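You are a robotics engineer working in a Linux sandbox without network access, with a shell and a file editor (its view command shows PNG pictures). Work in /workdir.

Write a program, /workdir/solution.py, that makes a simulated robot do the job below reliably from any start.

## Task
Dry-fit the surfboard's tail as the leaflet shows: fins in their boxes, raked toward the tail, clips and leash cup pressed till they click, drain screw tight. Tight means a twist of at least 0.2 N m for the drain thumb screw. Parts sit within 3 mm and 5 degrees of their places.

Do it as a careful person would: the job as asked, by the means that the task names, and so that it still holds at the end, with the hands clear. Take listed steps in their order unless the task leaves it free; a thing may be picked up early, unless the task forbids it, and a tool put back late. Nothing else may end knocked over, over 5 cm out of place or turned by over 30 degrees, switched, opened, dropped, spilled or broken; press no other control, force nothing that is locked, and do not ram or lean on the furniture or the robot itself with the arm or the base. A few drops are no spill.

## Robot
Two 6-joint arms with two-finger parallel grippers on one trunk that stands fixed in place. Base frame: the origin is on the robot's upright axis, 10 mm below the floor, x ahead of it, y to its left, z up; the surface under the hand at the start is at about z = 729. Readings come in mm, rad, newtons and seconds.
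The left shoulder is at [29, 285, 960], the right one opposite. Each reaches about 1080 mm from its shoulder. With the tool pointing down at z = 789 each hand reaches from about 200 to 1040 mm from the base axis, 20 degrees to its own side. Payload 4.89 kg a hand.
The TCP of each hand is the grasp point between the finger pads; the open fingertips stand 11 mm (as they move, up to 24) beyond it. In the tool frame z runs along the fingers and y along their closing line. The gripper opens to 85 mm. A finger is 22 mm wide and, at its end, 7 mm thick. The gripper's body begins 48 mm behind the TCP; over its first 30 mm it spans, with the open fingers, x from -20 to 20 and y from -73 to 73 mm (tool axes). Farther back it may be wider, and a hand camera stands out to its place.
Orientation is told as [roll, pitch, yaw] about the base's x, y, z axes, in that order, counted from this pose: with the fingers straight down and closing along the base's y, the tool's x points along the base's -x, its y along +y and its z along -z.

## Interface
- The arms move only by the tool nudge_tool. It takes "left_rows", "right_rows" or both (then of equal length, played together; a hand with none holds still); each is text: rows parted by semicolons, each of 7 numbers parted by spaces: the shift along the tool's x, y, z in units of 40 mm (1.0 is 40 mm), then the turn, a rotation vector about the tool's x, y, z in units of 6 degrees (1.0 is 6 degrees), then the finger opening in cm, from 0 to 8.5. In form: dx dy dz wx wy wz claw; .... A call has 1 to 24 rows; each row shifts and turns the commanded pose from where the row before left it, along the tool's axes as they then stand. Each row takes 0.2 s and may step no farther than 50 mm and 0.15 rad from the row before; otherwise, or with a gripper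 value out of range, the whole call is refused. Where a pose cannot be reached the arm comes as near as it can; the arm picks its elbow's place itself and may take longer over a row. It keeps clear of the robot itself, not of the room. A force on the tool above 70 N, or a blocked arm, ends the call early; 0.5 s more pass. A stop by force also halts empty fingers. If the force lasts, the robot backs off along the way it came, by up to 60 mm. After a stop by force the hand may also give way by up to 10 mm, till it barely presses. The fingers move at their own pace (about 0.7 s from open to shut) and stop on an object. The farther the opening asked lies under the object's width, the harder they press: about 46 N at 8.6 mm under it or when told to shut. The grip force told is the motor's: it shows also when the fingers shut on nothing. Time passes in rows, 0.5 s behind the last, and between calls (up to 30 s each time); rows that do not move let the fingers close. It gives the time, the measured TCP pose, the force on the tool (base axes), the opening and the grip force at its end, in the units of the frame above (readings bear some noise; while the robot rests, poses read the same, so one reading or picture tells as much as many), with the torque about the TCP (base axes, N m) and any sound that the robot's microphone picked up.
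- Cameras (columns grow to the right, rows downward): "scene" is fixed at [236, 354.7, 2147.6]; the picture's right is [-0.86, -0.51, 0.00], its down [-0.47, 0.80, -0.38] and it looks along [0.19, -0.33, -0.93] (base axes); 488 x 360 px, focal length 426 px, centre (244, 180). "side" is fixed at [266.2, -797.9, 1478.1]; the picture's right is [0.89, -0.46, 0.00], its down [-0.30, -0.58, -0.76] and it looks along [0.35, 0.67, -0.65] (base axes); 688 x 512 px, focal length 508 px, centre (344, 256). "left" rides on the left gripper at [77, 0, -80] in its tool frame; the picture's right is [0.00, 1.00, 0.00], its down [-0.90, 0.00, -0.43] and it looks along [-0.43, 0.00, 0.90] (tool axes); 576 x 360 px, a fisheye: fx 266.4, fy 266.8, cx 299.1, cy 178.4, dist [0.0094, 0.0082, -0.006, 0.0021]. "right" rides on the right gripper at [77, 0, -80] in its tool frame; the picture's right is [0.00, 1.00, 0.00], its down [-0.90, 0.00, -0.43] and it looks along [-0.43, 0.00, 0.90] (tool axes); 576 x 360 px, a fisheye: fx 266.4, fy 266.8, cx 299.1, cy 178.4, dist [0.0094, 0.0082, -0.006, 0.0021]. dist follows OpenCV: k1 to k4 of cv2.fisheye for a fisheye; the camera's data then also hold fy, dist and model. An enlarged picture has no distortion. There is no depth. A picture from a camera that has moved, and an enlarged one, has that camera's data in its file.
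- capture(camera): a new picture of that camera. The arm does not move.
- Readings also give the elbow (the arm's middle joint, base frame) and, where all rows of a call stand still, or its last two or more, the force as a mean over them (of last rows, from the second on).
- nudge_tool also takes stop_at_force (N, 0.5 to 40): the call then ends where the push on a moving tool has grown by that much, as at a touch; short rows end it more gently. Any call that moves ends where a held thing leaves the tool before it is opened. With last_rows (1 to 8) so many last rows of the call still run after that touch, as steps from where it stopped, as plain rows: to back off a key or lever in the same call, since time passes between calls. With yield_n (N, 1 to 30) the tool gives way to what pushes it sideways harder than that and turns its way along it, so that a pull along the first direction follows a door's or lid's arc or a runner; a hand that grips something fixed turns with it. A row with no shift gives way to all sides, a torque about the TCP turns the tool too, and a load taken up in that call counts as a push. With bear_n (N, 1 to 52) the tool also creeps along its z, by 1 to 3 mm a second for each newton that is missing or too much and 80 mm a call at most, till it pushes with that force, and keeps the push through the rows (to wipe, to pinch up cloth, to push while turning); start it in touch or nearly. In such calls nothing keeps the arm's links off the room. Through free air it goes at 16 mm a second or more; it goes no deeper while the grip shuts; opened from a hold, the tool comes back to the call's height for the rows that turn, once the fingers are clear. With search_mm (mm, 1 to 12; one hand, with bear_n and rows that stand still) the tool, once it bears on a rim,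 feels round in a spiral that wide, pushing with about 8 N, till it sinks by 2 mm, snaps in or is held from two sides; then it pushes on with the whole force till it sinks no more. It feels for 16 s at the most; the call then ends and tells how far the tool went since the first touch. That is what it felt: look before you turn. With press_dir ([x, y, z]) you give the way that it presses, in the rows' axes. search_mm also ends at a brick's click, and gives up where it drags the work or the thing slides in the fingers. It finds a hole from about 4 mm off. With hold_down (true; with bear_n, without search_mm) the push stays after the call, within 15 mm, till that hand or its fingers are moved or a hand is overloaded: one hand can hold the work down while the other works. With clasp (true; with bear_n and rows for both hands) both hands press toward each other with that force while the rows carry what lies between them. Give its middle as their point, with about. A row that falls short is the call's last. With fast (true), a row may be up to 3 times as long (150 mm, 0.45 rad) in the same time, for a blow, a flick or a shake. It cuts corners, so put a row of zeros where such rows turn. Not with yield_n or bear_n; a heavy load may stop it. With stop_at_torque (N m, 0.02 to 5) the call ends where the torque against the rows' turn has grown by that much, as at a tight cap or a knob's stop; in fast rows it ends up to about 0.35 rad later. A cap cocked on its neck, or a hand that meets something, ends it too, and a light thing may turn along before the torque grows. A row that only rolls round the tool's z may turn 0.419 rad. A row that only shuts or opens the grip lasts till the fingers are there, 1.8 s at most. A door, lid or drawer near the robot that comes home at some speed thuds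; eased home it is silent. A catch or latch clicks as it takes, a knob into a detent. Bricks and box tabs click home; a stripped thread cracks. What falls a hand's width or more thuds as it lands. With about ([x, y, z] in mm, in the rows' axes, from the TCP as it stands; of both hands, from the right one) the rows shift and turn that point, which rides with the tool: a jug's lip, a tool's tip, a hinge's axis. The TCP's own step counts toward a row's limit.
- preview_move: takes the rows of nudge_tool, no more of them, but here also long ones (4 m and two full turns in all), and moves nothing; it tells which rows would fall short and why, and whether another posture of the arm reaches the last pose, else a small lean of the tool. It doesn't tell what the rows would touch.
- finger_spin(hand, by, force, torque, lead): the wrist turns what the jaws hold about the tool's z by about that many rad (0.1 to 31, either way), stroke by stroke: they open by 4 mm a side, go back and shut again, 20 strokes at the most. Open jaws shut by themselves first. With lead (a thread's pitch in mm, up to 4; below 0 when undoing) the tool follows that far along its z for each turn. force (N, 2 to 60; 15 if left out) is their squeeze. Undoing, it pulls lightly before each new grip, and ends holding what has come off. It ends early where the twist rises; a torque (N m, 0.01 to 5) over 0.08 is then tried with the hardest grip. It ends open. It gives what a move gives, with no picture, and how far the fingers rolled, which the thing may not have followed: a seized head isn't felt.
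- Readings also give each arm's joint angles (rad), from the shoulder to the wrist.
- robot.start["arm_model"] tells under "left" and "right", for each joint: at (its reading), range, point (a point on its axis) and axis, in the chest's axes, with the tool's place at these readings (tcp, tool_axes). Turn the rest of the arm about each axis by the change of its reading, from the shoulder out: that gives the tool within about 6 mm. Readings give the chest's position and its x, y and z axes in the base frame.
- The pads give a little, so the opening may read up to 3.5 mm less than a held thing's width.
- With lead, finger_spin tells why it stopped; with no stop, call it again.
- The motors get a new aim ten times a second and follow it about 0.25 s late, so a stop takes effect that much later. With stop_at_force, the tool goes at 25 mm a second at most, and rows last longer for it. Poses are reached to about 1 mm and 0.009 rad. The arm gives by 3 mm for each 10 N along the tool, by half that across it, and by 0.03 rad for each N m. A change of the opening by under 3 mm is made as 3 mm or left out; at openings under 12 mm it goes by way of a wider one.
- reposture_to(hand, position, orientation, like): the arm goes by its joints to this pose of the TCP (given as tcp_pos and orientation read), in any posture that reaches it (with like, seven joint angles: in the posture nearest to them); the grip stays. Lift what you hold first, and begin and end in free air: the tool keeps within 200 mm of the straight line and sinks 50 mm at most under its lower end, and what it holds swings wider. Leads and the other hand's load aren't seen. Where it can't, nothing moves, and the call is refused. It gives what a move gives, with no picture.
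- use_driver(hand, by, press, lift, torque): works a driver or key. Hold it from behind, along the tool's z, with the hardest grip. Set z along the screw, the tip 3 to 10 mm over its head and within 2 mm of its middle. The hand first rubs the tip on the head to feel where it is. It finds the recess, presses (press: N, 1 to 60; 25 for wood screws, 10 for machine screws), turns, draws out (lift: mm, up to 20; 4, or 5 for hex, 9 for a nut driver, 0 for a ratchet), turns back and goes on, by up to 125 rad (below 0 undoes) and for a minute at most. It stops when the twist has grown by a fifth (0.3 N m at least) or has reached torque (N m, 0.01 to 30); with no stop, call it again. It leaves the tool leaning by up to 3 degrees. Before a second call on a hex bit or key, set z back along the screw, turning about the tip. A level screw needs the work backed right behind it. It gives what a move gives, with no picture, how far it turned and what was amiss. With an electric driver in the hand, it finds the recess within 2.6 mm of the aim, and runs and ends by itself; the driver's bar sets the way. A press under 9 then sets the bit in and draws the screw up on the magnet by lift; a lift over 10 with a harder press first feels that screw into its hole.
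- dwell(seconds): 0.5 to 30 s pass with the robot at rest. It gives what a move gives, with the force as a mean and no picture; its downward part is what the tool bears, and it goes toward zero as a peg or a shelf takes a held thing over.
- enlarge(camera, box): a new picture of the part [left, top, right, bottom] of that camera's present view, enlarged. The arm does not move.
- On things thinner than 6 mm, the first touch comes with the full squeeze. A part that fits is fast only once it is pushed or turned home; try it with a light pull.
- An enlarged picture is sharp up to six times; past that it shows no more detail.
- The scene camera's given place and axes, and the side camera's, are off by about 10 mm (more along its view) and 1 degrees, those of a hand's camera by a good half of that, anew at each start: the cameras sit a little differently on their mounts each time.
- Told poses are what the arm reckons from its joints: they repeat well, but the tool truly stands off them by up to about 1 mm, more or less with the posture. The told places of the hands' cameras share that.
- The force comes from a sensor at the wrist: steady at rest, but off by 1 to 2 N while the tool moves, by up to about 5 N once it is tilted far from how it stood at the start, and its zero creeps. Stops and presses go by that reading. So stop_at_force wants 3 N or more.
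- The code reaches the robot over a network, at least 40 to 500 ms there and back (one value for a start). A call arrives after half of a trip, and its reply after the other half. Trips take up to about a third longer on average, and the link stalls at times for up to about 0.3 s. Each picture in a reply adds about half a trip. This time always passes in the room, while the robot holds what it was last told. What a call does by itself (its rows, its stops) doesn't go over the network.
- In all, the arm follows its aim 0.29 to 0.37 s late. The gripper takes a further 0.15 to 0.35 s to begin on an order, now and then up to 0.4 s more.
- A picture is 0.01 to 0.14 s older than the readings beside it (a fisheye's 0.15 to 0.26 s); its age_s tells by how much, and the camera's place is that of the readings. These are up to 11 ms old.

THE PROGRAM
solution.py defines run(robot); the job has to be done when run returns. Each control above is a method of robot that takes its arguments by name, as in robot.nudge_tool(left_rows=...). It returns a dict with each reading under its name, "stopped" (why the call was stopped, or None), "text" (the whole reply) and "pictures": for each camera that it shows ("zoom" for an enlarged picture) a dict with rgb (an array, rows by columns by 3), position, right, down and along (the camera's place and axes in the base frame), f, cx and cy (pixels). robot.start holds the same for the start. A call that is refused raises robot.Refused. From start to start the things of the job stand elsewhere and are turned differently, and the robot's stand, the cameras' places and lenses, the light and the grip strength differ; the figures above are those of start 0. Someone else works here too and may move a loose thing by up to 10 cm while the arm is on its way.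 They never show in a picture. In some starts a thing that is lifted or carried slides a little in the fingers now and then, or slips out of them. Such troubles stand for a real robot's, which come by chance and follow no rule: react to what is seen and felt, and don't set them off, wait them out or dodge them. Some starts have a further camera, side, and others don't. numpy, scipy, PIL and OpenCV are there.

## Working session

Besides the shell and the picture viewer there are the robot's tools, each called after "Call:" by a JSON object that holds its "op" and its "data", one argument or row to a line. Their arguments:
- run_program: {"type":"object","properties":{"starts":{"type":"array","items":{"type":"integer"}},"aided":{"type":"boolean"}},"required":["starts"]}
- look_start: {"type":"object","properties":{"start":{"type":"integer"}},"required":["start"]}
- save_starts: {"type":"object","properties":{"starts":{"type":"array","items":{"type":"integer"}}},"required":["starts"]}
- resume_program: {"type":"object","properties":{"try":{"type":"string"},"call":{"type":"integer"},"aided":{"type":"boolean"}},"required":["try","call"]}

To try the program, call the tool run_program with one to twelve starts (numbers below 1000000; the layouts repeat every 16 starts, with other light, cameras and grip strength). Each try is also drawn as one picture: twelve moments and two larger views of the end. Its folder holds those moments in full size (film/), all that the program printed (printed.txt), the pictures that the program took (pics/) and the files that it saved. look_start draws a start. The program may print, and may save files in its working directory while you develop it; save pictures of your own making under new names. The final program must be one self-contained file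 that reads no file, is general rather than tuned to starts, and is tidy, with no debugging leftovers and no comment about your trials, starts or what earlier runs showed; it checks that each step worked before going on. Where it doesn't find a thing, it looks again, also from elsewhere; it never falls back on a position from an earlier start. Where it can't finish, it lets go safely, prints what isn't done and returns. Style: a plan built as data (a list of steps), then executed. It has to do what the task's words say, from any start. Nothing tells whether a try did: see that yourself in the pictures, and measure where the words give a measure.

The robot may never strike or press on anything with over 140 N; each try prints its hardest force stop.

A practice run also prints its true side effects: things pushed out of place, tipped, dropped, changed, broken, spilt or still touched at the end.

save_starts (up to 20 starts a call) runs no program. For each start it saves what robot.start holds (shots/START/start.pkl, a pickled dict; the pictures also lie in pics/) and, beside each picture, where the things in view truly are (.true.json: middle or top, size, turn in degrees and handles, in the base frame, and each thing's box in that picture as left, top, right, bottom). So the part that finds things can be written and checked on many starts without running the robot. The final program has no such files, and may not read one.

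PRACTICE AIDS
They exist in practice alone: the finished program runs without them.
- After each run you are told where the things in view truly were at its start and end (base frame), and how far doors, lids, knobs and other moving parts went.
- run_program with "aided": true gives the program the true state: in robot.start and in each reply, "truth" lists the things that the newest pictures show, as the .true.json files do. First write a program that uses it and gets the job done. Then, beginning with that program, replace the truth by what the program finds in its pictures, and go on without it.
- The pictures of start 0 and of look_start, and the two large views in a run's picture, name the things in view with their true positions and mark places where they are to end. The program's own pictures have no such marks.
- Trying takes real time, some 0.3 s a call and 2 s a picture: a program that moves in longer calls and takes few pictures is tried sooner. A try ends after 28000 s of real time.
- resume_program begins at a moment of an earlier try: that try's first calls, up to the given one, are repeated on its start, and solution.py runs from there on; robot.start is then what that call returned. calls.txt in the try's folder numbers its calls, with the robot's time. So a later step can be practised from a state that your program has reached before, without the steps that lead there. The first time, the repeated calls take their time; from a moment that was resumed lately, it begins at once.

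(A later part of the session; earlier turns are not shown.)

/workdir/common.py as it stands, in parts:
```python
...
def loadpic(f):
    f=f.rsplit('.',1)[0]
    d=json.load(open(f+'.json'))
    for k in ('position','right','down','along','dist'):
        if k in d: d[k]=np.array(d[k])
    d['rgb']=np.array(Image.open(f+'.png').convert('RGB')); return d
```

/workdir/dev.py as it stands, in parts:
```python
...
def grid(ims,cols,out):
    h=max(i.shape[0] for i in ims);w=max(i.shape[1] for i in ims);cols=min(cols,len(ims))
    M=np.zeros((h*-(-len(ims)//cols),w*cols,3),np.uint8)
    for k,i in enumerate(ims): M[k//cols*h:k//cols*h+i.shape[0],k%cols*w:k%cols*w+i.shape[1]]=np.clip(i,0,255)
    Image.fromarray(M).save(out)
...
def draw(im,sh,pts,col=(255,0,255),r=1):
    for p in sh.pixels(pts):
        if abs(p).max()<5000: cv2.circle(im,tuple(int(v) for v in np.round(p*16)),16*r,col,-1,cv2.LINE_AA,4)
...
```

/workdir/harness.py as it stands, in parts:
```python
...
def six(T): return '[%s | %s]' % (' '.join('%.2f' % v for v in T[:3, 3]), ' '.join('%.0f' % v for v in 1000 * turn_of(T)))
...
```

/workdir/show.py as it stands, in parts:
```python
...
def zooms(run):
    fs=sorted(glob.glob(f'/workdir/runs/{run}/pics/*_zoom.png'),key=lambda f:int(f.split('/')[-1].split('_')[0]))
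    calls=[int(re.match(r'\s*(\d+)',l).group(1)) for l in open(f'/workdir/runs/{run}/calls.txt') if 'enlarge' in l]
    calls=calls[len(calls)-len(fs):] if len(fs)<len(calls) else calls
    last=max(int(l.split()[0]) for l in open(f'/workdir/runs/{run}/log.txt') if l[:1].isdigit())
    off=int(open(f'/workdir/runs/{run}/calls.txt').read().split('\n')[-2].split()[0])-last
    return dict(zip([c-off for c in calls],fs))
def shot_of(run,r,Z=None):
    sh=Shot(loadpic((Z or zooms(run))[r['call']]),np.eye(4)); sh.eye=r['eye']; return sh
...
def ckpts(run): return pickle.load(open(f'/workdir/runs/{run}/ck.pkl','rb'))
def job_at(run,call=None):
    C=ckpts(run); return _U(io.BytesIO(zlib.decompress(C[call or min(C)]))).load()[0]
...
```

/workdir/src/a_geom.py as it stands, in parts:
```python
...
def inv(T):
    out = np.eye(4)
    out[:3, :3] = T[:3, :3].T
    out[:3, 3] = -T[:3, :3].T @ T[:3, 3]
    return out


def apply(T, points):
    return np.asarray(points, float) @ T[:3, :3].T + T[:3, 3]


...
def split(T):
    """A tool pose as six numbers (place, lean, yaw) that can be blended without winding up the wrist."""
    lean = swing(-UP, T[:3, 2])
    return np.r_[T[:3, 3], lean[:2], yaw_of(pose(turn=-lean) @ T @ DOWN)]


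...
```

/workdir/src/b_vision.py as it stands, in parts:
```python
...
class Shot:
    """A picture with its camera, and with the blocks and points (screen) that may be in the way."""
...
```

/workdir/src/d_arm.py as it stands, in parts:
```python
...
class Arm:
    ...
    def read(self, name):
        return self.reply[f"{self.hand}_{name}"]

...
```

```bash
cd /workdir && sed -n 270,385p src/g_job.py
```

```text
        """The helper draws a fin from the rack."""
        arm, bench = self.helper, self.bench
        self.look_for(bench.kit["rack"])
        rack, = bench.at_hand("rack")
        arm.opening = 85
        self.travel(arm, arm.viewpoint(apply(rack.pose, (40, 0, 0)), 370, -1.0))
        self.look_at(arm, rack)
        bench.fill_rack()
        bench.note_leans(arm.shoot(padded(np.vstack([part.points for part in bench.racked.values()]), 25)))
        cloud = bench.cloud(fin)
        # At the arm's full stretch, the closing fingers tip the fin toward it by its play in the slot.
        leanings = [(arm.leant(fin.pose, grasp, 0.3), grasp) for grasp in tip_holds(fin.kind)]
        ways = [(min(85, opening + 2 * gap(T @ grasp, fin.pose @ grasp)[0]), T, grasp)
                for T, grasp in leanings for opening in (48, 34, 24) if tilt_of(T) < max(0.13, tilt_of(fin.pose) + 0.01)]
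        way = next((way for way in ways if self.free(arm, way[1] @ way[2], way[0], cloud)), None)
        if way is None:
            raise Setback(f"the {fin.kind.name} cannot be reached")
        arm.opening, leaning, grasp = way
        self.travel(arm, arm.drawn_in(leaning @ shift(z=70) @ grasp))
        fin.pose = leaning
        try:
            self.close_on(arm, fin, leaning @ grasp)
        except Setback:
            if fin.fallen:          # missed twice: it is no longer in its slot
                bench.unrack(fin)
                fin.write_off()
            fin.fallen = True
            raise
        bench.unrack(fin)
        arm.move(leaning @ shift(z=20) @ grasp, step=5)

    def meeting(self, kind, giver, hold, grasps, cloud):
        """Where and with which grasp a part that the giver holds so can be taken over; or None.

        The fitter takes it with one of the grasps.  The helper only takes a fin, by its tip, to give it back.
        """
        if giver is self.fitter:
            grasps = tip_holds(kind) if kind.name in TABS else ()
        taker, opening = self.other(giver), opening_for(kind, hold)
        hand = np.vstack([hand_points(opening), hand_points(opening - 8)])
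        for grasp in grasps:
            left, right = (T[:3, 2] for T in ((grasp, hold) if taker is self.fitter else (hold, grasp)))
            if abs(left @ right) > 0.7 or min(distances(apply(inv(grasp) @ hold, hand), hand_blocks(30)) - HAND_MARGINS) < 4:
                continue
            for yaw, share, place in itertools.product((0, -0.3, 0.3, -0.6, 0.6), (0.8, 0.6, 0.45), MEETING_PLACES):
                level = pose(turn=swing(share * left + (1 - share) * right, -UP))
                x, y, _ = apply(level, right - left)
                T = upright(place + self.bench.table * UP, np.arctan2(x, y) + yaw) @ level
                offer, take = T @ hold, T @ grasp
                if (min(giver.slack(offer), taker.slack(take)) > 60 and max(offer[2, 2], take[2, 2]) < -0.38
                        and self.free(giver, offer, opening, cloud, (kind, hold), 20)
                        and self.free(taker, take, 30, np.vstack([cloud, giver.cloud(offer, opening)]), room=4)):
                    return T, grasp
        return None

    def hand_over(self, giver, meeting, grasp):
        taker, part = self.other(giver), giver.part
        self.travel(giver, meeting @ giver.grasp)
        part.pose, taker.opening = giver.held, 30
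        self.travel(taker, part.pose @ grasp @ shift(z=-75), alone=False)
        self.close_on(taker, part, part.pose @ grasp)
        self.let_go(giver)
        giver.move(giver.aim @ shift(z=-70), step=20)

    def first_free(self, part, ways, cloud, room=0.0):
        """The first of the ways (arm, grasp) to take a part for which there is room, with its opening; or None."""
        return next(((arm, grasp, opening) for arm, grasp in ways if arm.slack(part.pose @ grasp) > 0
                     and not any(far < 8 and angle < 0.1 for far, angle in (gap(part.pose @ grasp, T) for T in self.misses))
                     for opening in opening_for(part.kind, grasp) - np.array([0, 4])
                     if self.free(arm, part.pose @ grasp, opening, cloud, room=room)), None)

    def set_down(self, arm, grasps=()):
        """Stand the held part on a free place, as nearly upright as the hold allows.

        It is turned so that one of the grasps can be had next, or else a hold that rights it further.
        """
        part, kind, cloud = arm.part, arm.part.kind, self.bench.cloud(arm.part)
        rank, over = stance(kind, arm.grasp)
        resting = Part(kind, over @ inv(arm.grasp))
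        onward = (list(itertools.islice(self.direct_ways(resting, grasps, cloud), len(grasps)))
                  or list(itertools.product(self.arms, righting_holds(resting, rank)[:6])))
        target = None
        for T in self.bench.resting_places(part, arm.grasp, over):
            if self.free(arm, shift(z=2) @ T, arm.width + 8, cloud):
                leads_on = all(self.first_free(Part(kind, shift(x, -x) @ T @ inv(arm.grasp)), onward, cloud) for x in (5, -5))
                if leads_on or target is None:
                    target = T
                if leads_on:
                    break
        if target is None:
            raise Setback(f"there is no room to set the {kind.name} down")
        note('DOWN', rank, leads_on, six(target))  #DBG
        unsure = 0.8 * max(kind.high - kind.low) * (arm.doubts > 0)
        self.travel(arm, shift(z=25 + unsure) @ target)
        arm.feel(shift(z=-5) @ target, force=4)
        self.let_go(arm)
        if part.fallen or unsure:
            part.write_off()
        arm.move(arm.drawn_in(arm.aim @ shift(z=-35)), step=10)

    def drag(self, part):
        """Draw a part that is hemmed in into the open, with the shut fingertips on its top, if there is a way."""
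        points, cloud, way = part.points, self.bench.cloud(part), self.bench.way_out(part)
        centre = points.mean(0)[:2]
        top = np.r_[centre, points[np.linalg.norm(points[:, :2] - centre, axis=1) < 9, 2].max()]
        touches = sorted((tool(top, yaw, pitch) @ shift(11 * np.sign(pitch), 0, -TIP)
                          for yaw in np.arange(-6, 6) * np.pi / 6 for pitch in (0, 0.4, -0.4, 0.8, -0.8)), key=awkwardness)
        for T, arm in itertools.product(touches, self.arms) if way is not None else ():
            if all(self.free(arm, shift(*share * way + 2 * UP) @ T, 0, cloud) for share in (0, 0.5, 1)):
                break
        else:
            return False
        arm.opening, arm.clicked = 0, False
        self.travel(arm, arm.drawn_in(shift(z=20) @ T))
        part.write_off()
        if arm.feel(shift(z=-6) @ T, force=4):
```

```bash
cd /workdir && cat src/d_arm.py; cat lg.sh ev.sh; ls runs | tail -8
```

```text
# -------------------------------------------------------------------- arms

TIP = 24.0                      # how far the nearly shut fingertips stand beyond the TCP
HAND_MARGINS = np.array([0.7] * 4 + [2.0] * 6 + [5.0] * 2)      # room that each of the hand's blocks needs


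def tip_at(opening):
    """How far the fingertips stand beyond the TCP; they swing on links."""
    return TIP - 56.9 + np.sqrt(57.15 ** 2 - (min(opening, 85) / 2 - 5.5) ** 2)


def hand_blocks(opening):
    """The gripper as blocks (low corner, high corner) in the tool's frame; the two pads come first."""
    half, tip = min(opening, 85) / 2, tip_at(opening)
    finger = [((-11, half, tip - 37), (11, half + 7, tip)),
              ((-8, half, tip - 39), (8, half + 13.5, tip - 6)),
              ((-19, half / 2, tip - 54), (19, half + 33, tip - 37)),
              ((-20, 6, tip - 69), (20, min(half + 44, 73), tip - 54))]
    other = [((a[0], -b[1], a[2]), (b[0], -a[1], b[2])) for a, b in finger]
    body = [((-20, -67, -78), (20, 67, -45)), ((-42, -42, -140), (42, 42, -72)),
            ((-60, -25, -135), (60, 25, -98)), ((52, -26, -120), (104, 26, -70))]
    return np.array([block for pair in zip(finger, other) for block in pair] + body, float)


@functools.lru_cache
def hand_points(opening):
    return np.vstack([lattice(low, high, 12) for low, high in hand_blocks(opening)])


def lowest(T, opening):
    """The height of the gripper's lowest corner."""
    return (hand_blocks(opening) * T[2, :3]).min(1).sum(1).min() + T[2, 3]


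def hand_at(T, opening):
    """The gripper's blocks as they stand in a camera's view; the last three hold its own camera."""
    return [(T, low - 1.5, high + 1.5) for low, high in hand_blocks(opening)]


class Arm:
    """One arm: its reach, its readings and its moves."""

    def __init__(self, robot, hand):
        self.robot, self.hand = robot, hand
        self.reply = robot.start
        self.aim = self.pose
        self.opening = min(self.width, 85.0)
        self.part = self.grasp = None           # what it holds, and the tool's pose in that part's frame
        self.doubts = 0                         # setbacks since it took hold of that part
        self.clicked = False
        self.mount = np.eye(4)
        self.first_shot = self.develop(robot.start["pictures"][hand])
        self.camera = inv(self.pose) @ self.first_shot.told
        model = robot.start["arm_model"][hand]
        point, axis = np.array(model["point"]), np.array(model["axis"])
        self.base = point[0] + robot.start["chest position"]
        self.span = sum(np.linalg.norm(np.cross(point[j] - point[i], axis[1])) for i, j in ((1, 3), (3, 4)))
        self.offset = (point[5] - point[0]) @ axis[1]
        self.wrist = abs((point[6] - point[5]) @ axis[5])
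        self.length = abs((model["tcp"] - point[5]) @ axis[6])

    def read(self, name):
        return self.reply[f"{self.hand}_{name}"]

    @property
    def pose(self):
        turn = Rotation.from_euler("xyz", self.read("orientation")).as_rotvec()
        return pose(self.read("tcp_pos"), turn) @ DOWN

    @property
    def pads(self):
        """The frame between the ends of the pads."""
        return self.pose @ shift(z=TIP - 5)

    @property
    def width(self):
        return self.read("width")

    @property
    def held(self):
        """The pose of the part in the hand."""
        return self.pose @ inv(self.grasp)

    @property
    def held_edges(self):
        """That part's edges as the hand's own camera sees them."""
        return self.part.kind.edges((self.grasp @ self.camera)[:3, 3])

    def wrist_points(self, T):
        """The three wrist joints' places with the tool at T, from the hand inward."""
        outer = T[:3, 3] - self.length * T[:3, 2]
        x, y, _ = outer - self.base
        bearing = np.arctan2(y, x) - np.arcsin(np.clip(self.offset / np.hypot(x, y), -1, 1))
        across = np.array([-np.sin(bearing), np.cos(bearing), 0.0])
        middle = outer - self.wrist * unit(np.cross(T[:3, 2], across))
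        return np.array([outer, middle, middle - self.offset * across])

    def slack(self, T):
        """How far the arm is from being fully stretched, folded or twisted with the tool at T."""
        outer, _, inner = wrist = self.wrist_points(T) - self.base
        stretch, twist = np.linalg.norm(inner), split(T)[5] - np.arctan2(inner[1], inner[0])
        across = np.hypot(wrist[:, 0], wrist[:, 1] + 2 * self.base[1]).min()        # from the other shoulder
        return min(self.span - stretch, stretch - 200, np.hypot(*outer[:2]) - 270, across - 290, 300 * (2.85 - abs(twist)))

    def drawn_in(self, T):
        """The pose T, brought toward the arm's base, or away from it, as far as is needed to reach it."""
        for step in (2, -2):
            inward = shift(*unit((self.base - T[:3, 3]) * (1, 1, 0)) * step)
            while self.slack(T) < 3 and self.slack(inward @ T) > self.slack(T) + 0.5:
                T = inward @ T
        return T

    def leant(self, frame, grasp, most):
        """A part's frame, leant about its x axis by no more than is needed to reach the grasp in it."""
        for lean in sorted(np.arange(-most, most + 0.005, 0.01), key=abs):
            T = frame @ pose(turn=(lean, 0, 0))
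            if self.slack(shift(z=15) @ T @ grasp) > 7:
                return T
        return frame

    def call(self, control, **arguments):
        self.reply = getattr(self.robot, control)(**arguments)
        self.clicked |= any(sound in str(self.reply.get("heard")) for sound in ("snap", "click"))
        return self.reply

    def play(self, poses, **options):
        """Run the tool through the poses.  Returns why it stopped early, or None."""
        for first in range(0, len(poses), 24):
            rows, aim = [], self.aim
            for T in poses[first:first + 24]:
                step, aim = inv(aim) @ T, T
                numbers = np.r_[step[:3, 3] / 40, np.degrees(turn_of(step)) / 6, self.opening / 10]
                rows.append(" ".join(f"{v:.6f}" for v in numbers))
            reply = self.call("nudge_tool", **{f"{self.hand}_rows": "; ".join(rows)}, **options)
            trouble = reply["stopped"] or next((key for key in reply if "out of reach" in key), None)
            distance, angle = gap(self.pose, aim)
            self.aim = self.pose if trouble or distance > 1.5 or angle > 0.016 else aim
            if trouble:
                return trouble
        return None

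    def move(self, *targets, step=40.0, rest=0):
        """Move through free air; anything that stops the arm is a setback."""
        poses = []
        for A, B in zip((self.aim,) + targets, targets):
            poses += between(A, B, step)
        if min(map(self.slack, poses)) < 0:
            raise Setback(f"the {self.hand} arm cannot reach that far")
        for _ in range(4):
            trouble = self.play(poses + poses[-1:] * rest)
            if trouble and (self.part or "left the tool" not in trouble):
                raise Setback(f"the {self.hand} arm was held up: {trouble}")
            if gap(self.aim, poses[-1])[0] < 0.1:
                return
            if np.linalg.norm(self.read("contact_force")) > 9:
                raise Setback(f"the {self.hand} arm has met something")
            poses, rest = between(self.aim, poses[-1], 10), 1

    def rise(self, height, step=10.0):
        self.move(self.drawn_in(shift(z=height) @ self.aim), step=step)

    def feel(self, target, force=6.0, step=3.0):
        """Move slowly; returns whether something was touched on the way."""
        return bool(self.play(between(self.aim, target, step, 0.02), stop_at_force=force))

    def bear(self, force):
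        """Push straight down on what the tool touches, little by little, till it clicks or has that force."""
        for _ in range(20):
            missing = force - self.read("contact_force")[2]
            deeper = shift(z=-np.clip(0.3 * missing, 1, 4)) @ self.aim
            if missing < 1 or self.clicked or self.play(between(self.aim, deeper, 0.5) + [deeper] * 2):
                return

    def grope(self):
        """Feel around for the hole on whose rim the held part stands."""
        self.play([self.aim] * 3, bear_n=10, search_mm=3, press_dir=(-self.aim[2, :3]).tolist())

    def settle(self, target, points, tolerance):
        """Stand at target so that points on the tool are within tolerance of their places, seen from above.

        The joints ignore very small changes, so each new try starts with a step away.
        """
        self.move(target, step=20)
        aim = target
        for attempt in range(10):
            miss = (apply(self.pose, points) - apply(target, points)) * (1, 1, 0)
            if np.linalg.norm(miss, axis=1).max() < tolerance * (1 + attempt / 8):
                break
            aim = shift(*-miss.mean(0) / (attempt + 2)) @ aim
            self.move(shift(-2.5, 2.5, 3) @ aim @ pose(turn=(0.012, 0.012, 0.02)), aim)

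    def grip(self, opening):
        self.opening = float(np.clip(opening, 0, 85))
        self.play([self.aim] * 2)

    def cloud(self, T, opening):
        """Points on the hand and the wrist with the tool at T."""
        ball = 70 * unit(lattice((-1, -1, -1), (1, 1, 1), 0.7))
        return np.vstack([apply(T, hand_points(opening))] + [point + ball for point in self.wrist_points(T)])

    def develop(self, picture, screen=(), blocks=()):
        return Shot(picture, self.mount, [*hand_at(self.pose, self.width)[:-3], *blocks], screen)

    def would_show(self, T, points, screen, blocks=()):
        """The share of the points that the camera would see with the tool at T."""
        shot = copy.copy(self.first_shot)
        shot.eye, shot.screen = T @ self.camera @ self.mount, screen
        shot.blocks = [*hand_at(T, self.width)[:-3], *blocks]
        return shot.shows(points).mean()

    def shoot(self, points=None, screen=(), blocks=()):
        """An enlarged picture of the points, or of all that lies clear of the fingers."""
        wide = self.first_shot
        low, high = np.array([wide.centre[0] - 145, 0]), np.array([wide.centre[0] + 145, 290])
        if points is not None:
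            pixels = wide.lens(apply(inv(self.pose @ self.camera @ self.mount), points))
            low, high = np.clip([pixels.min(0) - 14, pixels.max(0) + 14], 0, wide.size)
        side = int(np.clip(max(high - low), 96, min(wide.size)))
        left, top = (int(v) for v in np.clip((low + high - side) / 2, 0, wide.size - side))
        reply = self.robot.enlarge(camera=self.hand, box=[left, top, left + side, top + side])
        return self.develop(reply["pictures"]["zoom"], screen, blocks)

    def viewpoint(self, point, distance, yaw=0.0, slant=(0.0, 0.0)):
        """A tool pose whose camera looks down at the point, at another slant where the arm needs that."""
        away = unit((point - self.base) * (1, 1, 0))
        for lean in sorted(np.arange(-0.8, 2.0, 0.05), key=abs):
            ray = unit(np.r_[slant, -1.0] + lean * away)
            T = pose(turn=swing(-UP, ray)) @ tool((0, 0, 0), yaw, 0.3)
            T[:3, 3] = point - distance * max(1.0, lean) * ray - (T @ self.camera)[:3, 3]
            if self.slack(T) > 15:
                break
        return T
#!/bin/sh
# lg.sh run from to
awk -v a=$2 -v b=$3 '$1+0>=a && $1+0<=b' /workdir/runs/$1/log.txt | grep -v -e CHECKPOINT -e genexpr | sed 's/  */ /g; s/ \. nudge//; s/t=[0-9]* //' | cut -c1-${4:-130}
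#!/bin/sh
sh /workdir/lg.sh $1 $2 $3 400 | grep -E '> (pick|drag|hand|draw|survey)|SETBACK|SEEK|GAUGE|SUNK|DROP|DOWN|LOOK 0\.[0-6]' | sed -E "s/\.[0-9]+ \|/ |/g; s/([0-9]{2})\.[0-9]{2} /\1 /g; s/', '/ /g; s/(\.[0-9])[0-9]{5,}/\1/; s/SETBACK/!/" | grep -v 'staged drop' | cut -c1-${4:-105}
044_start7
044_start9
045_start11
045_start12
045_start4
045_start7
045_start8
045_start9
```

```bash
cd /workdir && sh lg.sh 045_start9 180 225 220
```

```text
180 l [807.2 181.9 837.1] F [ 0.8 -0.1 -0.2] w 30.7 
181 l [807.4 181.6 836.8] F [ 0.2 -0.3 0.1] w 30.7 
182 l [807.1 182. 837.2] F [ 0.1 0.3 -0.2] w 30.7 
183 l stop=10 [807.1 182. 821.9] F [ 0.7 -0.3 0.1] w 30.7 
184 HAND 0.97 [0.21 0.10 0.03 | -2 1 -1]
184 SUNK 12.3 of 11.9
185 l [807.1 182. 822.1] F [ 0.5 -0.5 0.8] w 38.9 
186 l [807.1 181.8 847. ] F [ 0.4 -0.2 0.1] w 38.9 
187 l [807.8 194. 847.6] F [ 0. 0. -0.1] w 20.7 
188 l [807.8 193.9 847.7] F [-0.2 0.1 0.1] w 20.7 
189 l stop=4 [807.6 193.8 822.8] F [-0.2 0.2 1.3] w 20.7 TOUCH 
189 PROUD -0.2
190 l [807.6 193.7 822.8] F [-1.9 0.8 8.3] w 20.7 
191 l [807.7 193.7 822.7] F [-2.6 1.1 12.1] w 20.7 
192 l [807.8 193.7 822.7] F [-3.2 1.1 14.1] w 21.1 
192 PROUD -0.3
193 l [807.7 193.8 845.6] F [ 0.2 0.5 -0.1] w 20.7 
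194 l [807.7 193.8 852.4] F [ 0.4 0.2 -0.2] w 20.7 
194 STEP 7 ('fit', 'collar', 'drain', 'press')
194 > pick collar [531.05 16.64 711.99 | 1 -1 1986] left [0.00 0.00 38.82 | 2221 2221 0] 30.75257740092478
195 l [530.8 17.1 810.9] F [0. 0.6 0.4] w 30.7 
196 LOOK 0.87 [-0.65 0.47 0.18 | 2 0 0]
197 l [531. 15.5 771.7] F [0.2 0.1 0.8] w 30.7 
198 l stop=6 [531.2 15.6 750.4] F [0.2 0. 0.6] w 30.7 
199 l [531.3 15.6 750.5] F [0. 0.2 0.4] w 22.9 
200 l [531.3 15.8 765.3] F [ 0.3 0.2 -1.1] w 22.9 
200 > insert drain
200 ROUTES 0/74/75 0/88/75 0/87/75 0/88/75
201 l [574.3 112.7 857.9] F [-0.2 -0.2 -0.2] w 36.6 
201 DROP collar [574.23 112.58 819.08 | -1 4 1672]
201 SETBACK the left arm was held up: staged drop: the held thing left the tool
202 l [574. 111.9 857.7] F [-0.1 0.2 -0.1] w 0.0 
203 l [574. 111.9 857.7] F [0. 0.2 0. ] w 8.1 
203 STEP 7 ('fit', 'collar', 'drain', 'press')
203 > seek collar [573.93 111.81 818.88 | -0 3 1674] drain
204 l [622.3 110.1 984.4] F [0. 1.3 0.4] w 85.1 
205 l [623.9 111. 984.2] F [0.4 1. 0.3] w 85.1 
207 l [ 603.6 -54.8 1002.1] F [0.9 1.2 0.5] w 85.1 
209 l [666.1 110.8 858.6] F [0.4 1.8 1.9] w 85.1 
211 l [564.9 16.6 840.5] F [ 0.3 0.5 -0.1] w 85.1 
212 SEEK collar 0.98 [557.82 58.05 711.53 | -3 4 -524] 0.62
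212 > drag collar [557.82 58.05 711.53 | -3 4 -524]
212 > pick collar [557.82 58.05 711.53 | -3 4 -524] left [-6.77 -16.35 22.97 | -1931 -1290 -1118] 30.69533666720986
213 l [547.1 43. 835.5] F [-1.3 -2.9 0.6] w 30.7 
214 l [541.9 42.2 800.3] F [ -7.3 -14.7 16.5] w 32.6 
214 SETBACK the left arm has met something
215 l [542.7 46.6 808.4] F [-5.8 -5.6 0.8] w 31.1 
215 STEP 7 ('fit', 'collar', 'drain', 'press')
215 > drag collar [557.82 58.05 711.53 | -3 4 -524]
215 > pick collar [557.82 58.05 711.53 | -3 4 -524] left [-12.51 -12.51 22.97 | -2245 -930 -1300] 30.752577400924775
216 l [541.9 53.8 814.6] F [ 0.1 -1.5 50.7] w 31.4 
216 SETBACK the left arm has met something
217 l [542. 54. 815.6] F [-5.8 -3.6 17. ] w 31.1 
217 STEP 7 ('fit', 'collar', 'drain', 'press')
217 > drag collar [557.82 58.05 711.53 | -3 4 -524]
217 > pick collar [557.82 58.05 711.53 | -3 4 -524] left [-11.46 -8.83 27.21 | -970 2151 207] 33.45796812220925
218 l [545.6 56.6 853.1] F [-2.2 -3.8 0.6] w 33.7 
219 l [541. 55.7 803.5] F [-8.3 -4.1 13.7] w 31.8 
219 SETBACK the left arm has met something
220 l [543.2 56.5 814.7] F [-2.5 -5. 1.4] w 35.1 
220 STEP 7 ('fit', 'collar', 'drain', 'press')
220 > drag collar [557.82 58.05 711.53 | -3 4 -524]
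220 > pick collar [557.82 58.05 711.53 | -3 4 -524] left [-11.46 -8.83 27.21 | -2514 -1134 -1126] 33.45796812220925
221 l [543.7 56.6 858.4] F [-1.8 -3.3 0.5] w 34.4 
222 l [540.9 53.3 804. ] F [-10.5 -9.1 15.7] w 26.3 
222 SETBACK the left arm has met something
223 l [543.6 55.9 813.8] F [-4. -4.7 1.8] w 34.0 
223 STEP 7 ('fit', 'collar', 'drain', 'press')
223 > drag collar [557.82 58.05 711.53 | -3 4 -524]
223 > pick collar [557.82 58.05 711.53 | -3 4 -524] left [-7.99 -15.85 22.89 | -1923 -1409 -1247] 33.61980928827764
224 l [540.6 45.3 801. ] F [-9.5 -9.7 18.5] w 34.0 
224 SETBACK the left arm has met something
225 l [542. 48.2 807.7] F [-5.9 -6.1 0.8] w 33.3 
```

```bash
cd /workdir && cat show.py; ls runs/045_start9 runs/045_start9/pics | head -60
```

```text
exec(open('/workdir/dev.py').read())
import sys,re,os
def scale_of(run): return float([l for l in open(f'/workdir/runs/{run}/log.txt') if 'STOCK' in l][0].split()[2])
def zooms(run):
    fs=sorted(glob.glob(f'/workdir/runs/{run}/pics/*_zoom.png'),key=lambda f:int(f.split('/')[-1].split('_')[0]))
    calls=[int(re.match(r'\s*(\d+)',l).group(1)) for l in open(f'/workdir/runs/{run}/calls.txt') if 'enlarge' in l]
    calls=calls[len(calls)-len(fs):] if len(fs)<len(calls) else calls
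    last=max(int(l.split()[0]) for l in open(f'/workdir/runs/{run}/log.txt') if l[:1].isdigit())
    off=int(open(f'/workdir/runs/{run}/calls.txt').read().split('\n')[-2].split()[0])-last
    return dict(zip([c-off for c in calls],fs))
def shot_of(run,r,Z=None):
    sh=Shot(loadpic((Z or zooms(run))[r['call']]),np.eye(4)); sh.eye=r['eye']; return sh
def picture(run,c,size=400,last=1):
    R=pickle.load(open(f'/workdir/runs/{run}/rec.pkl','rb')); Z=zooms(run)
    im=loadpic(Z[c])['rgb'].copy(); txt=f'{run} {c}'
    rs=[r for r in R if r['call']==c]
    for r in sorted(rs,key=lambda r:r['q'])[-last:]:
        sh=shot_of(run,r,Z); e=r['edges'][r['vis'],:3]
        if len(e):
            draw(im,sh,apply(rs[0]['guess'],rs[0]['edges'][rs[0]['vis'],:3]),(0,255,255)); draw(im,sh,apply(r['T'],e),(255,0,255))
        txt+=' q%.2f'%r['q']
    im=cv2.resize(im,(size,size),interpolation=cv2.INTER_AREA); cv2.putText(im,txt[:40],(3,14),0,.5,(255,0,255)); return im
import zlib,io
class _U(pickle.Unpickler):
    def find_class(self,m,n):
        return globals()[n] if n in ('Job','Arm','Shot','Bench','Part','Kind','Solid') else super().find_class(m,n)
def ckpts(run): return pickle.load(open(f'/workdir/runs/{run}/ck.pkl','rb'))
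def job_at(run,call=None):
    C=ckpts(run); return _U(io.BytesIO(zlib.decompress(C[call or min(C)]))).load()[0]
if __name__=='__main__' and sys.argv[0].endswith('show.py'):
    ims=[]
    for a in sys.argv[1:]:
        if '_' in a: run=a
        else: ims.append(picture(run,int(a)))
    grid(ims,4,'/workdir/v/m.png')
runs/045_start9:
calls.txt
ck.pkl
film
film.png
log.txt
pics
printed.txt
rec.pkl
solution.py

runs/045_start9/pics:
000_left.json
000_left.png
000_right.json
000_right.png
000_scene.json
000_scene.png
000_side.json
000_side.png
004_zoom.json
004_zoom.png
007_zoom.json
007_zoom.png
011_zoom.json
011_zoom.png
014_zoom.json
014_zoom.png
016_zoom.json
016_zoom.png
019_zoom.json
019_zoom.png
021_zoom.json
021_zoom.png
024_zoom.json
024_zoom.png
027_zoom.json
027_zoom.png
033_zoom.json
033_zoom.png
036_zoom.json
036_zoom.png
040_zoom.json
040_zoom.png
043_zoom.json
043_zoom.png
045_zoom.json
045_zoom.png
048_zoom.json
048_zoom.png
051_zoom.json
051_zoom.png
053_zoom.json
053_zoom.png
056_zoom.json
056_zoom.png
058_zoom.json
058_zoom.png
061_zoom.json
061_zoom.png
```

```bash
cd /workdir && cat src/e_bench.py
```

```text
# --------------------------------------------------------------- the bench

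WELL_SEEN = 0.7
BACK = 390.0                    # farther than this behind the board's stringer there may be other furniture
MIDWAY = (700, -150)            # where both hands reach well
LOOKOUTS = lattice((-760, -150, 0), (160, 210, 0), 230)     # in the board's frame


@dataclass(eq=False)
class Part:
    kind: Kind
    pose: np.ndarray                # where it was last seen or let go
    score: float = 1.0              # how well it was seen; 0 when it has gone missing
    place: str = None               # where on the board it has been fitted
    fallen: bool = False            # whether it may lie on any of its faces
    searches: int = 0               # how often the whole table has been searched for it in vain

    @property
    def middle(self):
        return apply(self.pose, self.kind.middle)

    @property
    def points(self):
        return apply(self.pose, self.kind.points)

    def distance(self, points):
        return distances(apply(inv(self.pose), points), np.array([(self.kind.low, self.kind.high)]))[0]

    def write_off(self):
        self.score, self.place, self.fallen = 0, None, True


class Bench:
    """What is known of the things on the table."""

    def __init__(self, board, scale):
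        self.board, self.scale = board, scale
        self.table = board[2, 3] - BOARD_HEIGHT * scale
        self.back = pose(turn=(np.pi / 2, 0, 0)) @ shift(y=BACK) @ inv(board)       # to z: how far before that limit
        self.kit = make_kit(scale)
        self.parts = [Part(self.kit[name], board, 0) for name in STOCK if name not in TABS for _ in range(STOCK[name])]
        self.racked = {y: Part(self.kit[name], None) for y, name in RACK_SLOTS.items()}
        x, y, z = lattice((-190, -250, -30), (400, 250, 0), 10).T
        hull = np.c_[x, y * np.interp(x, *BOARD_OUTLINE.T) / 250, z][(z == 0) | (abs(y) == 250) | (x == -190)]
        self.furniture = {"board": apply(board, hull * scale)}
        self.hull = None                        # the outline of what is known of the table
        self.spots = np.zeros((0, 3))           # places on it where something could be set down

    def cloud(self, *without):
        """Points on everything that the arms have to keep clear of."""
        return np.vstack([*self.furniture.values(),
                          *(part.points for part in self.parts if part.score and part not in without)])

    def screen(self):
        """Points on the tall things, which may hide others."""
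        fins = [part for part in self.parts if part.kind.blade is not None and part.score]
        return np.vstack([self.furniture["board"], *(fin.points[::2] for fin in fins)])

    def lookouts(self, focus):
        """Points on the table from which to look around, from focus outward."""
        points = [focus, *apply(self.board, LOOKOUTS * self.scale)]
        return [np.r_[point[:2], self.table] for point in sorted(points, key=lambda p: np.linalg.norm(p - focus))]

    def search_views(self, focus):
        """Lookouts with slants: from the side, an upright fin shows its face and the board hides less."""
        views = itertools.product(self.lookouts(focus), (np.zeros(2), 0.6 * self.board[:2, 0], -0.6 * self.board[:2, 1]))
        return sorted(views, key=lambda view: np.linalg.norm((view[0] - focus)[:2]) * (1 + 2 * view[1].any()))

    def floor(self, point):
        """The height of the board's top where the point lies over the board, else that of the table."""
        x, y, z = apply(inv(self.board), point) / self.scale
        return self.board[2, 3] if abs(y) < np.interp(x, *BOARD_OUTLINE.T, left=0) and z > -30 else self.table

    def loose(self, name=None):
        return [part for part in self.parts if not part.place and name in (None, part.kind.name)]

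    def at_hand(self, name):
        """The loose parts of that kind to take next: any that has fallen comes before the others."""
        parts = [part for part in self.loose(name) if part.score]
        if not parts:
            raise Setback(f"no loose {name} was found")
        return [part for part in parts if part.fallen] or parts

    def missing(self):
        """The kinds of which some part that should stand as it came has not been seen well."""
        return [name for name, count in STOCK.items()
                if sum(part.kind.name == name and (part.score > WELL_SEEN or part.fallen) for part in self.parts) < count]

    def take_stock(self, shot, centre):
        """Note the things around centre that stand as they came, on the table or in the rail."""
        sightings = [part for part in self.loose() if part.kind.blade is None and not part.fallen]
        self.parts = [part for part in self.parts if part not in sightings]
        for part in sightings:
            in_view = part.kind.name in HOSTS and shot.shows(part.points[::7]).all()
            if in_view and part.kind.measure([shot], part.pose, shift(*part.middle), LEVEL)[1] < 0.3:
                part.score = 0
        for kind in [self.kit[name] for name in self.missing() if name not in TABS]:
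            foot = centre + RAIL_FEET.get(kind.name, 0) * self.scale * UP
            found = kind.spot(shot, foot, 230, STOCK[kind.name] + 2)
            sightings += [Part(kind, T, share) for T, share in found if share > 0.45]
        # The screw has nothing but its outline to go by, so the cup could pass for it.
        for part in sorted(sightings, key=lambda part: part.score * (-0.75 if part.kind.name == "screw" else -1)):
            rivals = [other for other in self.parts if other.kind.blade is None and other.score and part.score]
            if (sum(other.kind is part.kind for other in self.parts) < STOCK[part.kind.name]
                    and all(other.distance(np.vstack([part.points, part.middle])) > -2 for other in rivals)):
                self.parts.append(part)
        self.fill_rack()

    def guesses(self, shot, centre, kind):
        """Where around centre a part of that kind may lie, any way up; the best first."""
        if kind.blade is not None:
            found = kind.spot_fins(shot)
        else:
            found = [(T, share) for level, face in itertools.product((self.table, self.board[2, 3]), kind.looks)
                     for T, share in kind.spot(shot, np.r_[centre[:2], level], 200, STOCK[kind.name] + 3, face)
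                     if self.floor(apply(T, kind.middle)) == level]
        return sorted(filter(self.is_new, (Part(kind, *fit) for fit in found)), key=lambda guess: -guess.score)

    def likenesses(self, guess, place):
        """Poses, each with how deep it is sunk, that could pass for the guess from above."""
        kind, (mouth, _) = guess.kind, self.seat(guess.kind, place)
        foot, turns = np.r_[guess.middle[:2], self.floor(guess.middle)], np.arange(12 * kind.body.round) * np.pi / 6
        others = [(upright(foot, turn) @ kind.resting(face), -1) for face in kind.looks for turn in turns]
        if np.linalg.norm((foot - mouth[:3, 3])[:2]) < 15:
            others += [(mouth @ upright(-depth * UP, turn), depth)
                       for depth in kind.depth * np.array([0.4, 0.7, 1]) for turn in (0, *turns / 2)]
        return others

    def is_new(self, sighting):
        """Whether a sighting is no part that is known, and neither floats nor is sunk, other than upright."""
        kind, points = sighting.kind, sighting.points
        height = points[:, 2].min() - self.floor(sighting.middle)
        known = [part for part in self.parts if part.score]
        if self.inland(sighting.middle) < -150 or height < (-4 if kind.body.round else -60) and tilt_of(sighting.pose) > 0.3:
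            return False
        if height > 4 and kind.blade is None:
            props = [part.points for part in known] + [self.furniture[name] for name in self.furniture if name != "leaflet"]
            if sighting.distance(np.vstack(props)) > 8:
                return False
        return all(part.distance([sighting.middle]) > 15 * (part.kind is kind and kind.name in TABS) for part in known)

    def note_found(self, part, T, place):
        """Note where a lost part is; it may have dropped into its seat at place, or back into the rack."""
        kind, (rack,) = part.kind, self.loose("rack")
        part.pose, part.score, part.fallen = T, 1.0, True

        def stands_in(mouth):
            foot = inv(mouth) @ T
            turn = wrap(yaw_of(foot), np.pi if kind.blade is None else 2 * np.pi) * (kind.name not in UNKEYED)
            return np.hypot(*foot[:2, 3]) < 5 and foot[2, 3] < -4 and tilt_of(foot) < 0.25 and abs(turn) < 0.08

        mouth, _ = self.seat(kind, place)
        if stands_in(mouth):
            part.pose, part.place = mouth @ shift(z=-kind.depth), place
        for y, name in RACK_SLOTS.items():
            if name == kind.name and y not in self.racked and stands_in(rack.pose @ shift(0, y * self.scale, rack.kind.high[2])):
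                self.racked[y], part.fallen = part, False

    def note_rail(self):
        """The rail is where the screw and the clips stand."""
        tops = [apply(part.pose, lattice((-27, -27, 0), (27, 27, 0), 6) + part.kind.body.low[2] * UP)
                for part in self.loose() if part.kind.name in RAIL_FEET and part.score and not part.fallen]
        known = self.furniture.get("rail", np.zeros((1, 3)))
        if tops and max(np.linalg.norm(known - top.mean(0), axis=1).min() for top in tops) > 10:
            self.furniture["rail"] = np.vstack(tops)

    def note_table(self):
        """The table reaches at least as far as the things on it, and the leaflet is propped up behind the boxes."""
        boxes = np.vstack([part.points for part in self.parts if part.kind.name in HOSTS])
        back = apply(inv(self.board), boxes)[:, 1].min() - 25
        x, _, z = lattice((-465, 0, 0), (20, 0, 280), 18).T
        self.hull = cv2.convexHull(self.cloud()[:, :2].astype(np.float32))
        floor = shift(z=self.table - self.board[2, 3]) @ self.board
        self.furniture["leaflet"] = apply(floor, np.c_[x, back - 0.58 * z, z])
        self.spots = np.array([spot for spot in apply(floor, lattice((-560, back, 0), (-100, 260, 0), 22))
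                               if self.inland(spot) > 35])

    def inland(self, point):
        """How far a point is at least from the table's edges."""
        return cv2.pointPolygonTest(self.hull, point[:2], True)

    def fitted(self, names, place):
        return next((part for part in self.parts if part.place == place and part.kind.name in names), None)

    def fill_rack(self):
        """Put the fins that have not been taken yet where the rack now stands."""
        rack, = self.loose("rack")
        for y, fin in self.racked.items() if rack.score else ():
            fin.pose = rack.pose @ shift(0, y * self.scale, rack.kind.high[2] - fin.kind.depth)
            if fin not in self.parts:
                self.parts.append(fin)

    def note_leans(self, shot):
        """See how far each fin leans in its slot."""
        leans = np.linspace(-0.2, 0.2, 21)
        for fin in self.racked.values():
            shares = np.array([fin.kind.colour_share(shot, fin.pose @ pose(turn=(lean, 0, 0))) for lean in leans])
            fin.pose = fin.pose @ pose(turn=(leans[shares > shares.max() - 0.02].mean(), 0, 0))
            note('RACK', '%.2f' % shares.max(), leans[shares > shares.max() - 0.02])  #DBG

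    def unrack(self, fin):
        self.racked = {y: other for y, other in self.racked.items() if other is not fin}

    def room(self, arm, T, opening, cloud, load=None):
        """The room to spare around an arm with its tool at T, and around its load (kind, grasp)."""
        blocks = hand_blocks(opening)
        blocks[0:8:2, 0, 1] = blocks[1:8:2, 1, 1] = 0       # nothing else may stand between the fingers either
        bottom = lowest(T, opening)
        near = cloud[cloud[:, 2] > bottom - 30]
        near = near[abs(near - T[:3, 3]).max(1) < 220]
        wrist = arm.wrist_points(T)
        links = np.vstack([wrist, np.linspace(wrist[2], arm.base, 12)[1:6]])
        high = cloud[cloud[:, 2] > links[:, 2].min() - 110]
        room = [*(distances(apply(inv(T), near), blocks) - HAND_MARGINS), bottom - self.table, lowest(self.back @ T, opening),
                np.linalg.norm(high[:, None] - links, axis=2).min(initial=1e3) - 80, links[:, 2].min() - self.table - 80]
        if load:
            kind, held = load[0], T @ inv(load[1])
            bottom = apply(held, kind.points)[:, 2].min()
            near = cloud[cloud[:, 2] > bottom - 30]
            room += [*distances(apply(inv(held), near), np.array([(kind.low, kind.high)])), bottom - self.table - 22]
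        return min(room)

    def resting_places(self, part, grasp, over):
        """Tool poses, like over but shifted and turned, that set a held part on the table; the most open first."""
        kind, things, places = part.kind, cKDTree(self.cloud(part)[:, :2]), []
        for yaw in np.arange(16) * np.pi / 8:
            T = pose(turn=yaw * UP) @ over
            outline = apply(T @ inv(grasp), kind.points[::len(kind.points) // 40])
            clear = things.query((self.spots[:, None] + outline)[..., :2], distance_upper_bound=60)[0].min(1)
            costs = 600 / np.clip(clear - 6, 1, 54) + np.linalg.norm(self.spots[:, :2] - MIDWAY, axis=1) / 50
            places += [(cost + awkwardness(T), shift(*spot) @ T)
                       for cost, spot in zip(costs[clear > 10], self.spots[clear > 10])]
        return [T for _, T in sorted(places, key=lambda place: place[0])[:1500]]

    def lanes(self, start, target):
        """Pairs of tool poses that lead from behind the tail, beside the keel, to a target over the board."""
        (behind, _, _), (x, y, _) = apply(inv(self.board), [start[:3, 3], target[:3, 3]])
        height = max(min(start[2, 3], target[2, 3]), self.table + 85) - self.board[2, 3]
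        if behind < -200 < x:
            for turn in (0, np.pi / 2, -np.pi / 2):
                stops = apply(self.board, [(-230, np.copysign(65, y), height), (x, np.copysign(65, y), height)])
                yield [upright(stop, turn) @ shift(*-target[:3, 3]) @ target for stop in stops]

    def exposure(self, way):
        """A measure of how long, how high and how near to the table's edges a way runs."""
        places = np.array([T[:3, 3] for T in way])
        risks = (places[:, 2] - TIP - self.table) * (1 + (apply(inv(self.board), places)[:, 1] / 150) ** 2)
        return np.linalg.norm(np.diff(places, axis=0), axis=1) @ risks[1:]

    def way_out(self, part):
        """The level shift that brings a part farthest from the things around it, and not toward the table's edges."""
        points, cloud = part.points[::3], self.cloud(part)
        around = cloud[(cloud[:, 2] > points[:, 2].min() + 2.5) & (abs(cloud - part.middle).max(1) < 300)]
        outline, overhang = cKDTree(points[:, :2]), 0.4 * np.clip(around[:, 2] - points[:, 2].max(), 0, 150)
        tightest = outline.query(around[:, :2])[0].min(initial=3) - 1
        best, way = -np.inf, None
        for direction in circle(2, count=24)[:, :3]:
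            for length in range(10, 90, 10):
                gaps = outline.query((around - length * direction)[:, :2])[0]
                if gaps.min(initial=3) < tightest:
                    break
                inland = self.inland(part.middle + length * direction)
                merit = (gaps - overhang).min(initial=25) + min(inland, 60) - length / 20
                if merit > best:
                    best, way = merit, length * direction
        return way

    def seat(self, kind, place):
        """The pose of the opening that takes a part, and the edges by which it is seen."""
        x, y, size = np.multiply({**POCKETS, **HOLES}[place], self.scale)
        mouth = self.board @ shift(x, y)
        host = self.fitted(HOSTS, place)
        if kind.name in HOSTS:
            pocket = rectangle(size + 0.85, 30 * self.scale + 0.85, 1, corner=3.5)
            return mouth, pocket if place in POCKETS else circle(size + 0.55, 1)
        ahead = size / 2 - SOCKET * self.scale if kind.name == "clip" else 0.0
        edges = moved(shift(-ahead, 0, -host.kind.high[2]), host.kind.marks)
        mouth = mouth @ shift(ahead, 0, host.pose[2, 3] + host.kind.high[2] - mouth[2, 3])
        return mouth, edges[abs(edges[:, 0]) < 9] if kind.name == "clip" else edges
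```

```bash
cd /workdir && grep -n "BOARD_OUTLINE" src/*.py; cat > t_x.py <<'E'
exec(open('/workdir/show.py').read().split("if __name__")[0])
run='045_start9'
print(sorted(ckpts(run)))
J=job_at(run,215)
b=J.bench
print(six(b.board), b.scale)
for p in [(541.9,42.2,800.3),(541.9,53.8,814.6),(557.8,58,725)]: print(apply(inv(b.board),p)/b.scale)
Z=zooms(run); R=pickle.load(open(f'/workdir/runs/{run}/rec.pkl','rb'))
ims=[]
for c in (206,208,210,212):
    im=loadpic(Z[c])['rgb'].copy()
    r=[r for r in R if r['call']==c]
    if r:
        sh=shot_of(run,r[0],Z)
    else:
        sh=Shot(loadpic(Z[c]),J.fitter.mount)
    pts=b.furniture['board']; pts=pts[apply(inv(sh.eye),pts)[:,2]>30]
    draw(im,sh,pts,(255,0,255))
    ims.append(cv2.resize(im,(500,500),interpolation=cv2.INTER_AREA))
grid(ims,2,'/workdir/v/m.png')
E
python3 t_x.py
```

```text
src/c_kit.py:15:BOARD_OUTLINE = np.array([(-190, 92), (-178, 113), (-140, 136), (-60, 169), (0, 189), (100, 212), (400, 250)])
src/e_bench.py:46:        hull = np.c_[x, y * np.interp(x, *BOARD_OUTLINE.T) / 250, z][(z == 0) | (abs(y) == 250) | (x == -190)]
src/e_bench.py:74:        return self.board[2, 3] if abs(y) < np.interp(x, *BOARD_OUTLINE.T, left=0) and z > -30 else self.table
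[49, 78, 112, 140, 165, 194, 203, 215, 217, 220, 223, 227, 235, 247]
[694.85 215.14 794.92 | 0 0 1525] 1.034208063678399
[-173.86  140.03    5.21]
[-162.66  140.55   19.03]
[-157.91  125.35  -67.6 ]
```

View /workdir/v/m.png

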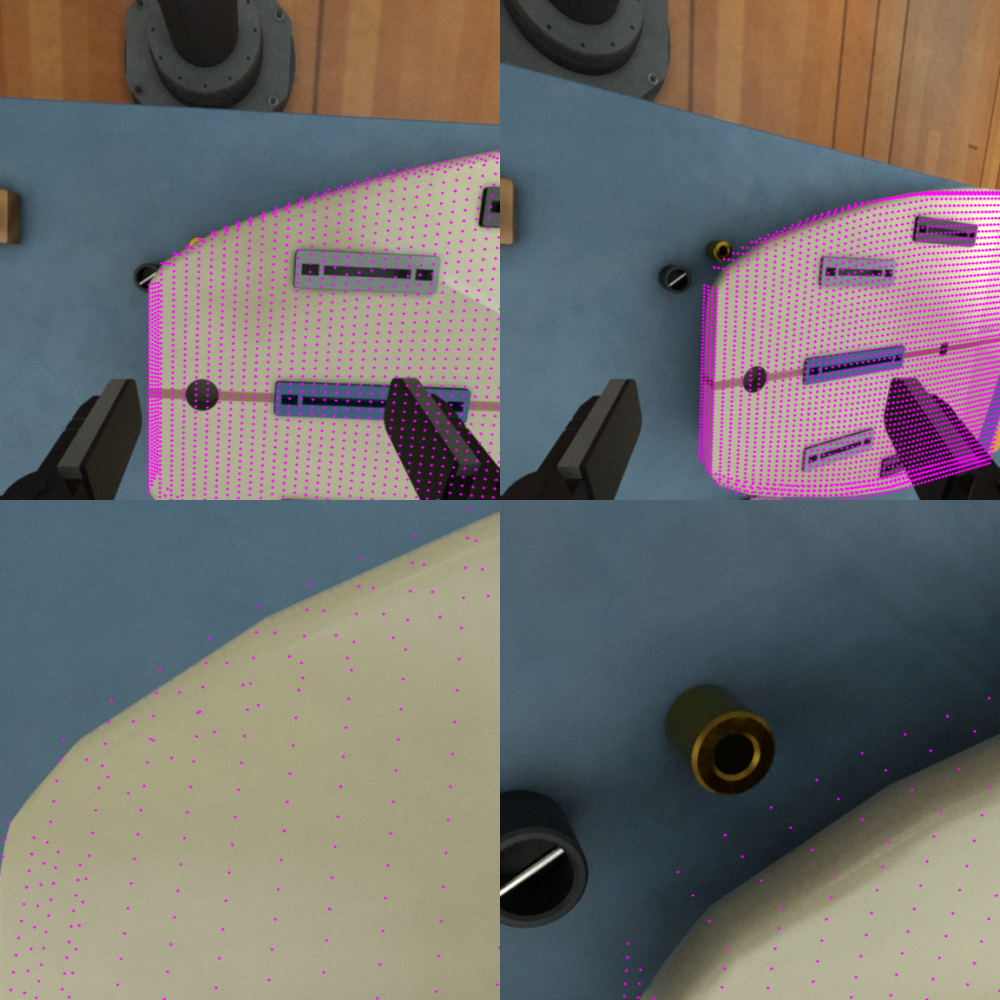

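```bash
cd /workdir && sh ev.sh 045_start4 290 460 130 | head -70; echo; sh ev.sh 045_start11 225 300 130 | head -20
```

```text
298 > pick screw [519 24 727 | -1 0 2694] left [-8.23 0.00 39 | 3094 -0 547] 32.9
305 DROP screw [571 195 823 | -10 6 2628]
313 SEEK screw 0.82 [603 133 745 | -813 -3033 1] 0.71
313 > pick screw [603 133 745 | -813 -3033 1] left [0.00 -0.00 -4 | -0 -0 785] 33.1
319 DOWN 3 False [681 -41 749 | 1202 2902 0]
333 SEEK screw 0.81 [680 -42 745 | -2829 -1363 -0] 0.75
333 > pick screw [680 -42 745 | -2829 -1363 -0] left [0.00 -0.00 -4 | -0 -0 -1571] 32.9
342 DOWN 3 False [681 -41 749 | 1202 2902 -0]
355 SEEK screw 0.87 [680 -42 746 | 2775 -1342 -74] 0.85
355 > pick screw [680 -42 746 | 2775 -1342 -74] left [0.00 -0.00 -4 | -0 0 1963] 33.1
363 DOWN 3 False [681 -41 749 | 1202 2902 -0]
376 SEEK screw 0.82 [681 -43 746 | -1538 -2667 70] 0.83
376 > pick screw [681 -43 746 | -1538 -2667 70] left [0.00 -0.00 -4 | -0 -0 -1178] 33.1
385 DOWN 3 False [681 -41 749 | 1202 2902 -0]
398 SEEK screw 0.86 [681 -42 709 | 0 -2 -524] 0.76
398 > pick screw [681 -42 709 | 0 -2 -524] left [8.23 -0.00 39 | -0 -2792 -0] 32.9
410 GAUGE 0.70 [5.89 -0.15 -5 | 3 -433 2]
410 DOWN 2 True [691 -31 748 | 2455 1017 -1021]
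424 SEEK screw 0.76 [696 -27 733 | 1778 744 -1730] 0.78
424 > pick screw [696 -27 733 | 1778 744 -1730] left [-20 0.00 17 | 0 1571 0] 32.9
435 DOWN 1 True [685 -37 754 | -1202 2902 0]
440 ! no good hold on the screw was found

231 > pick collar [559 194 724 | -2 1 2476] left [-2.87 2.87 38 | 2834 -1174 241] 29.2
234 LOOK 0.00 [0.00 0.00 0 | 0 0 0]
234 ! the collar is not where it was
234 > survey [559 194 735.7 ]
289 SEEK collar 0.92 [559 195 724 | 1 1 1415] 0.76
289 > pick collar [559 195 724 | 1 1 1415] left [-8.23 0.00 38 | 3094 -0 547] 29.2
297 DROP collar [577 346 821 | -55 38 1864]
```

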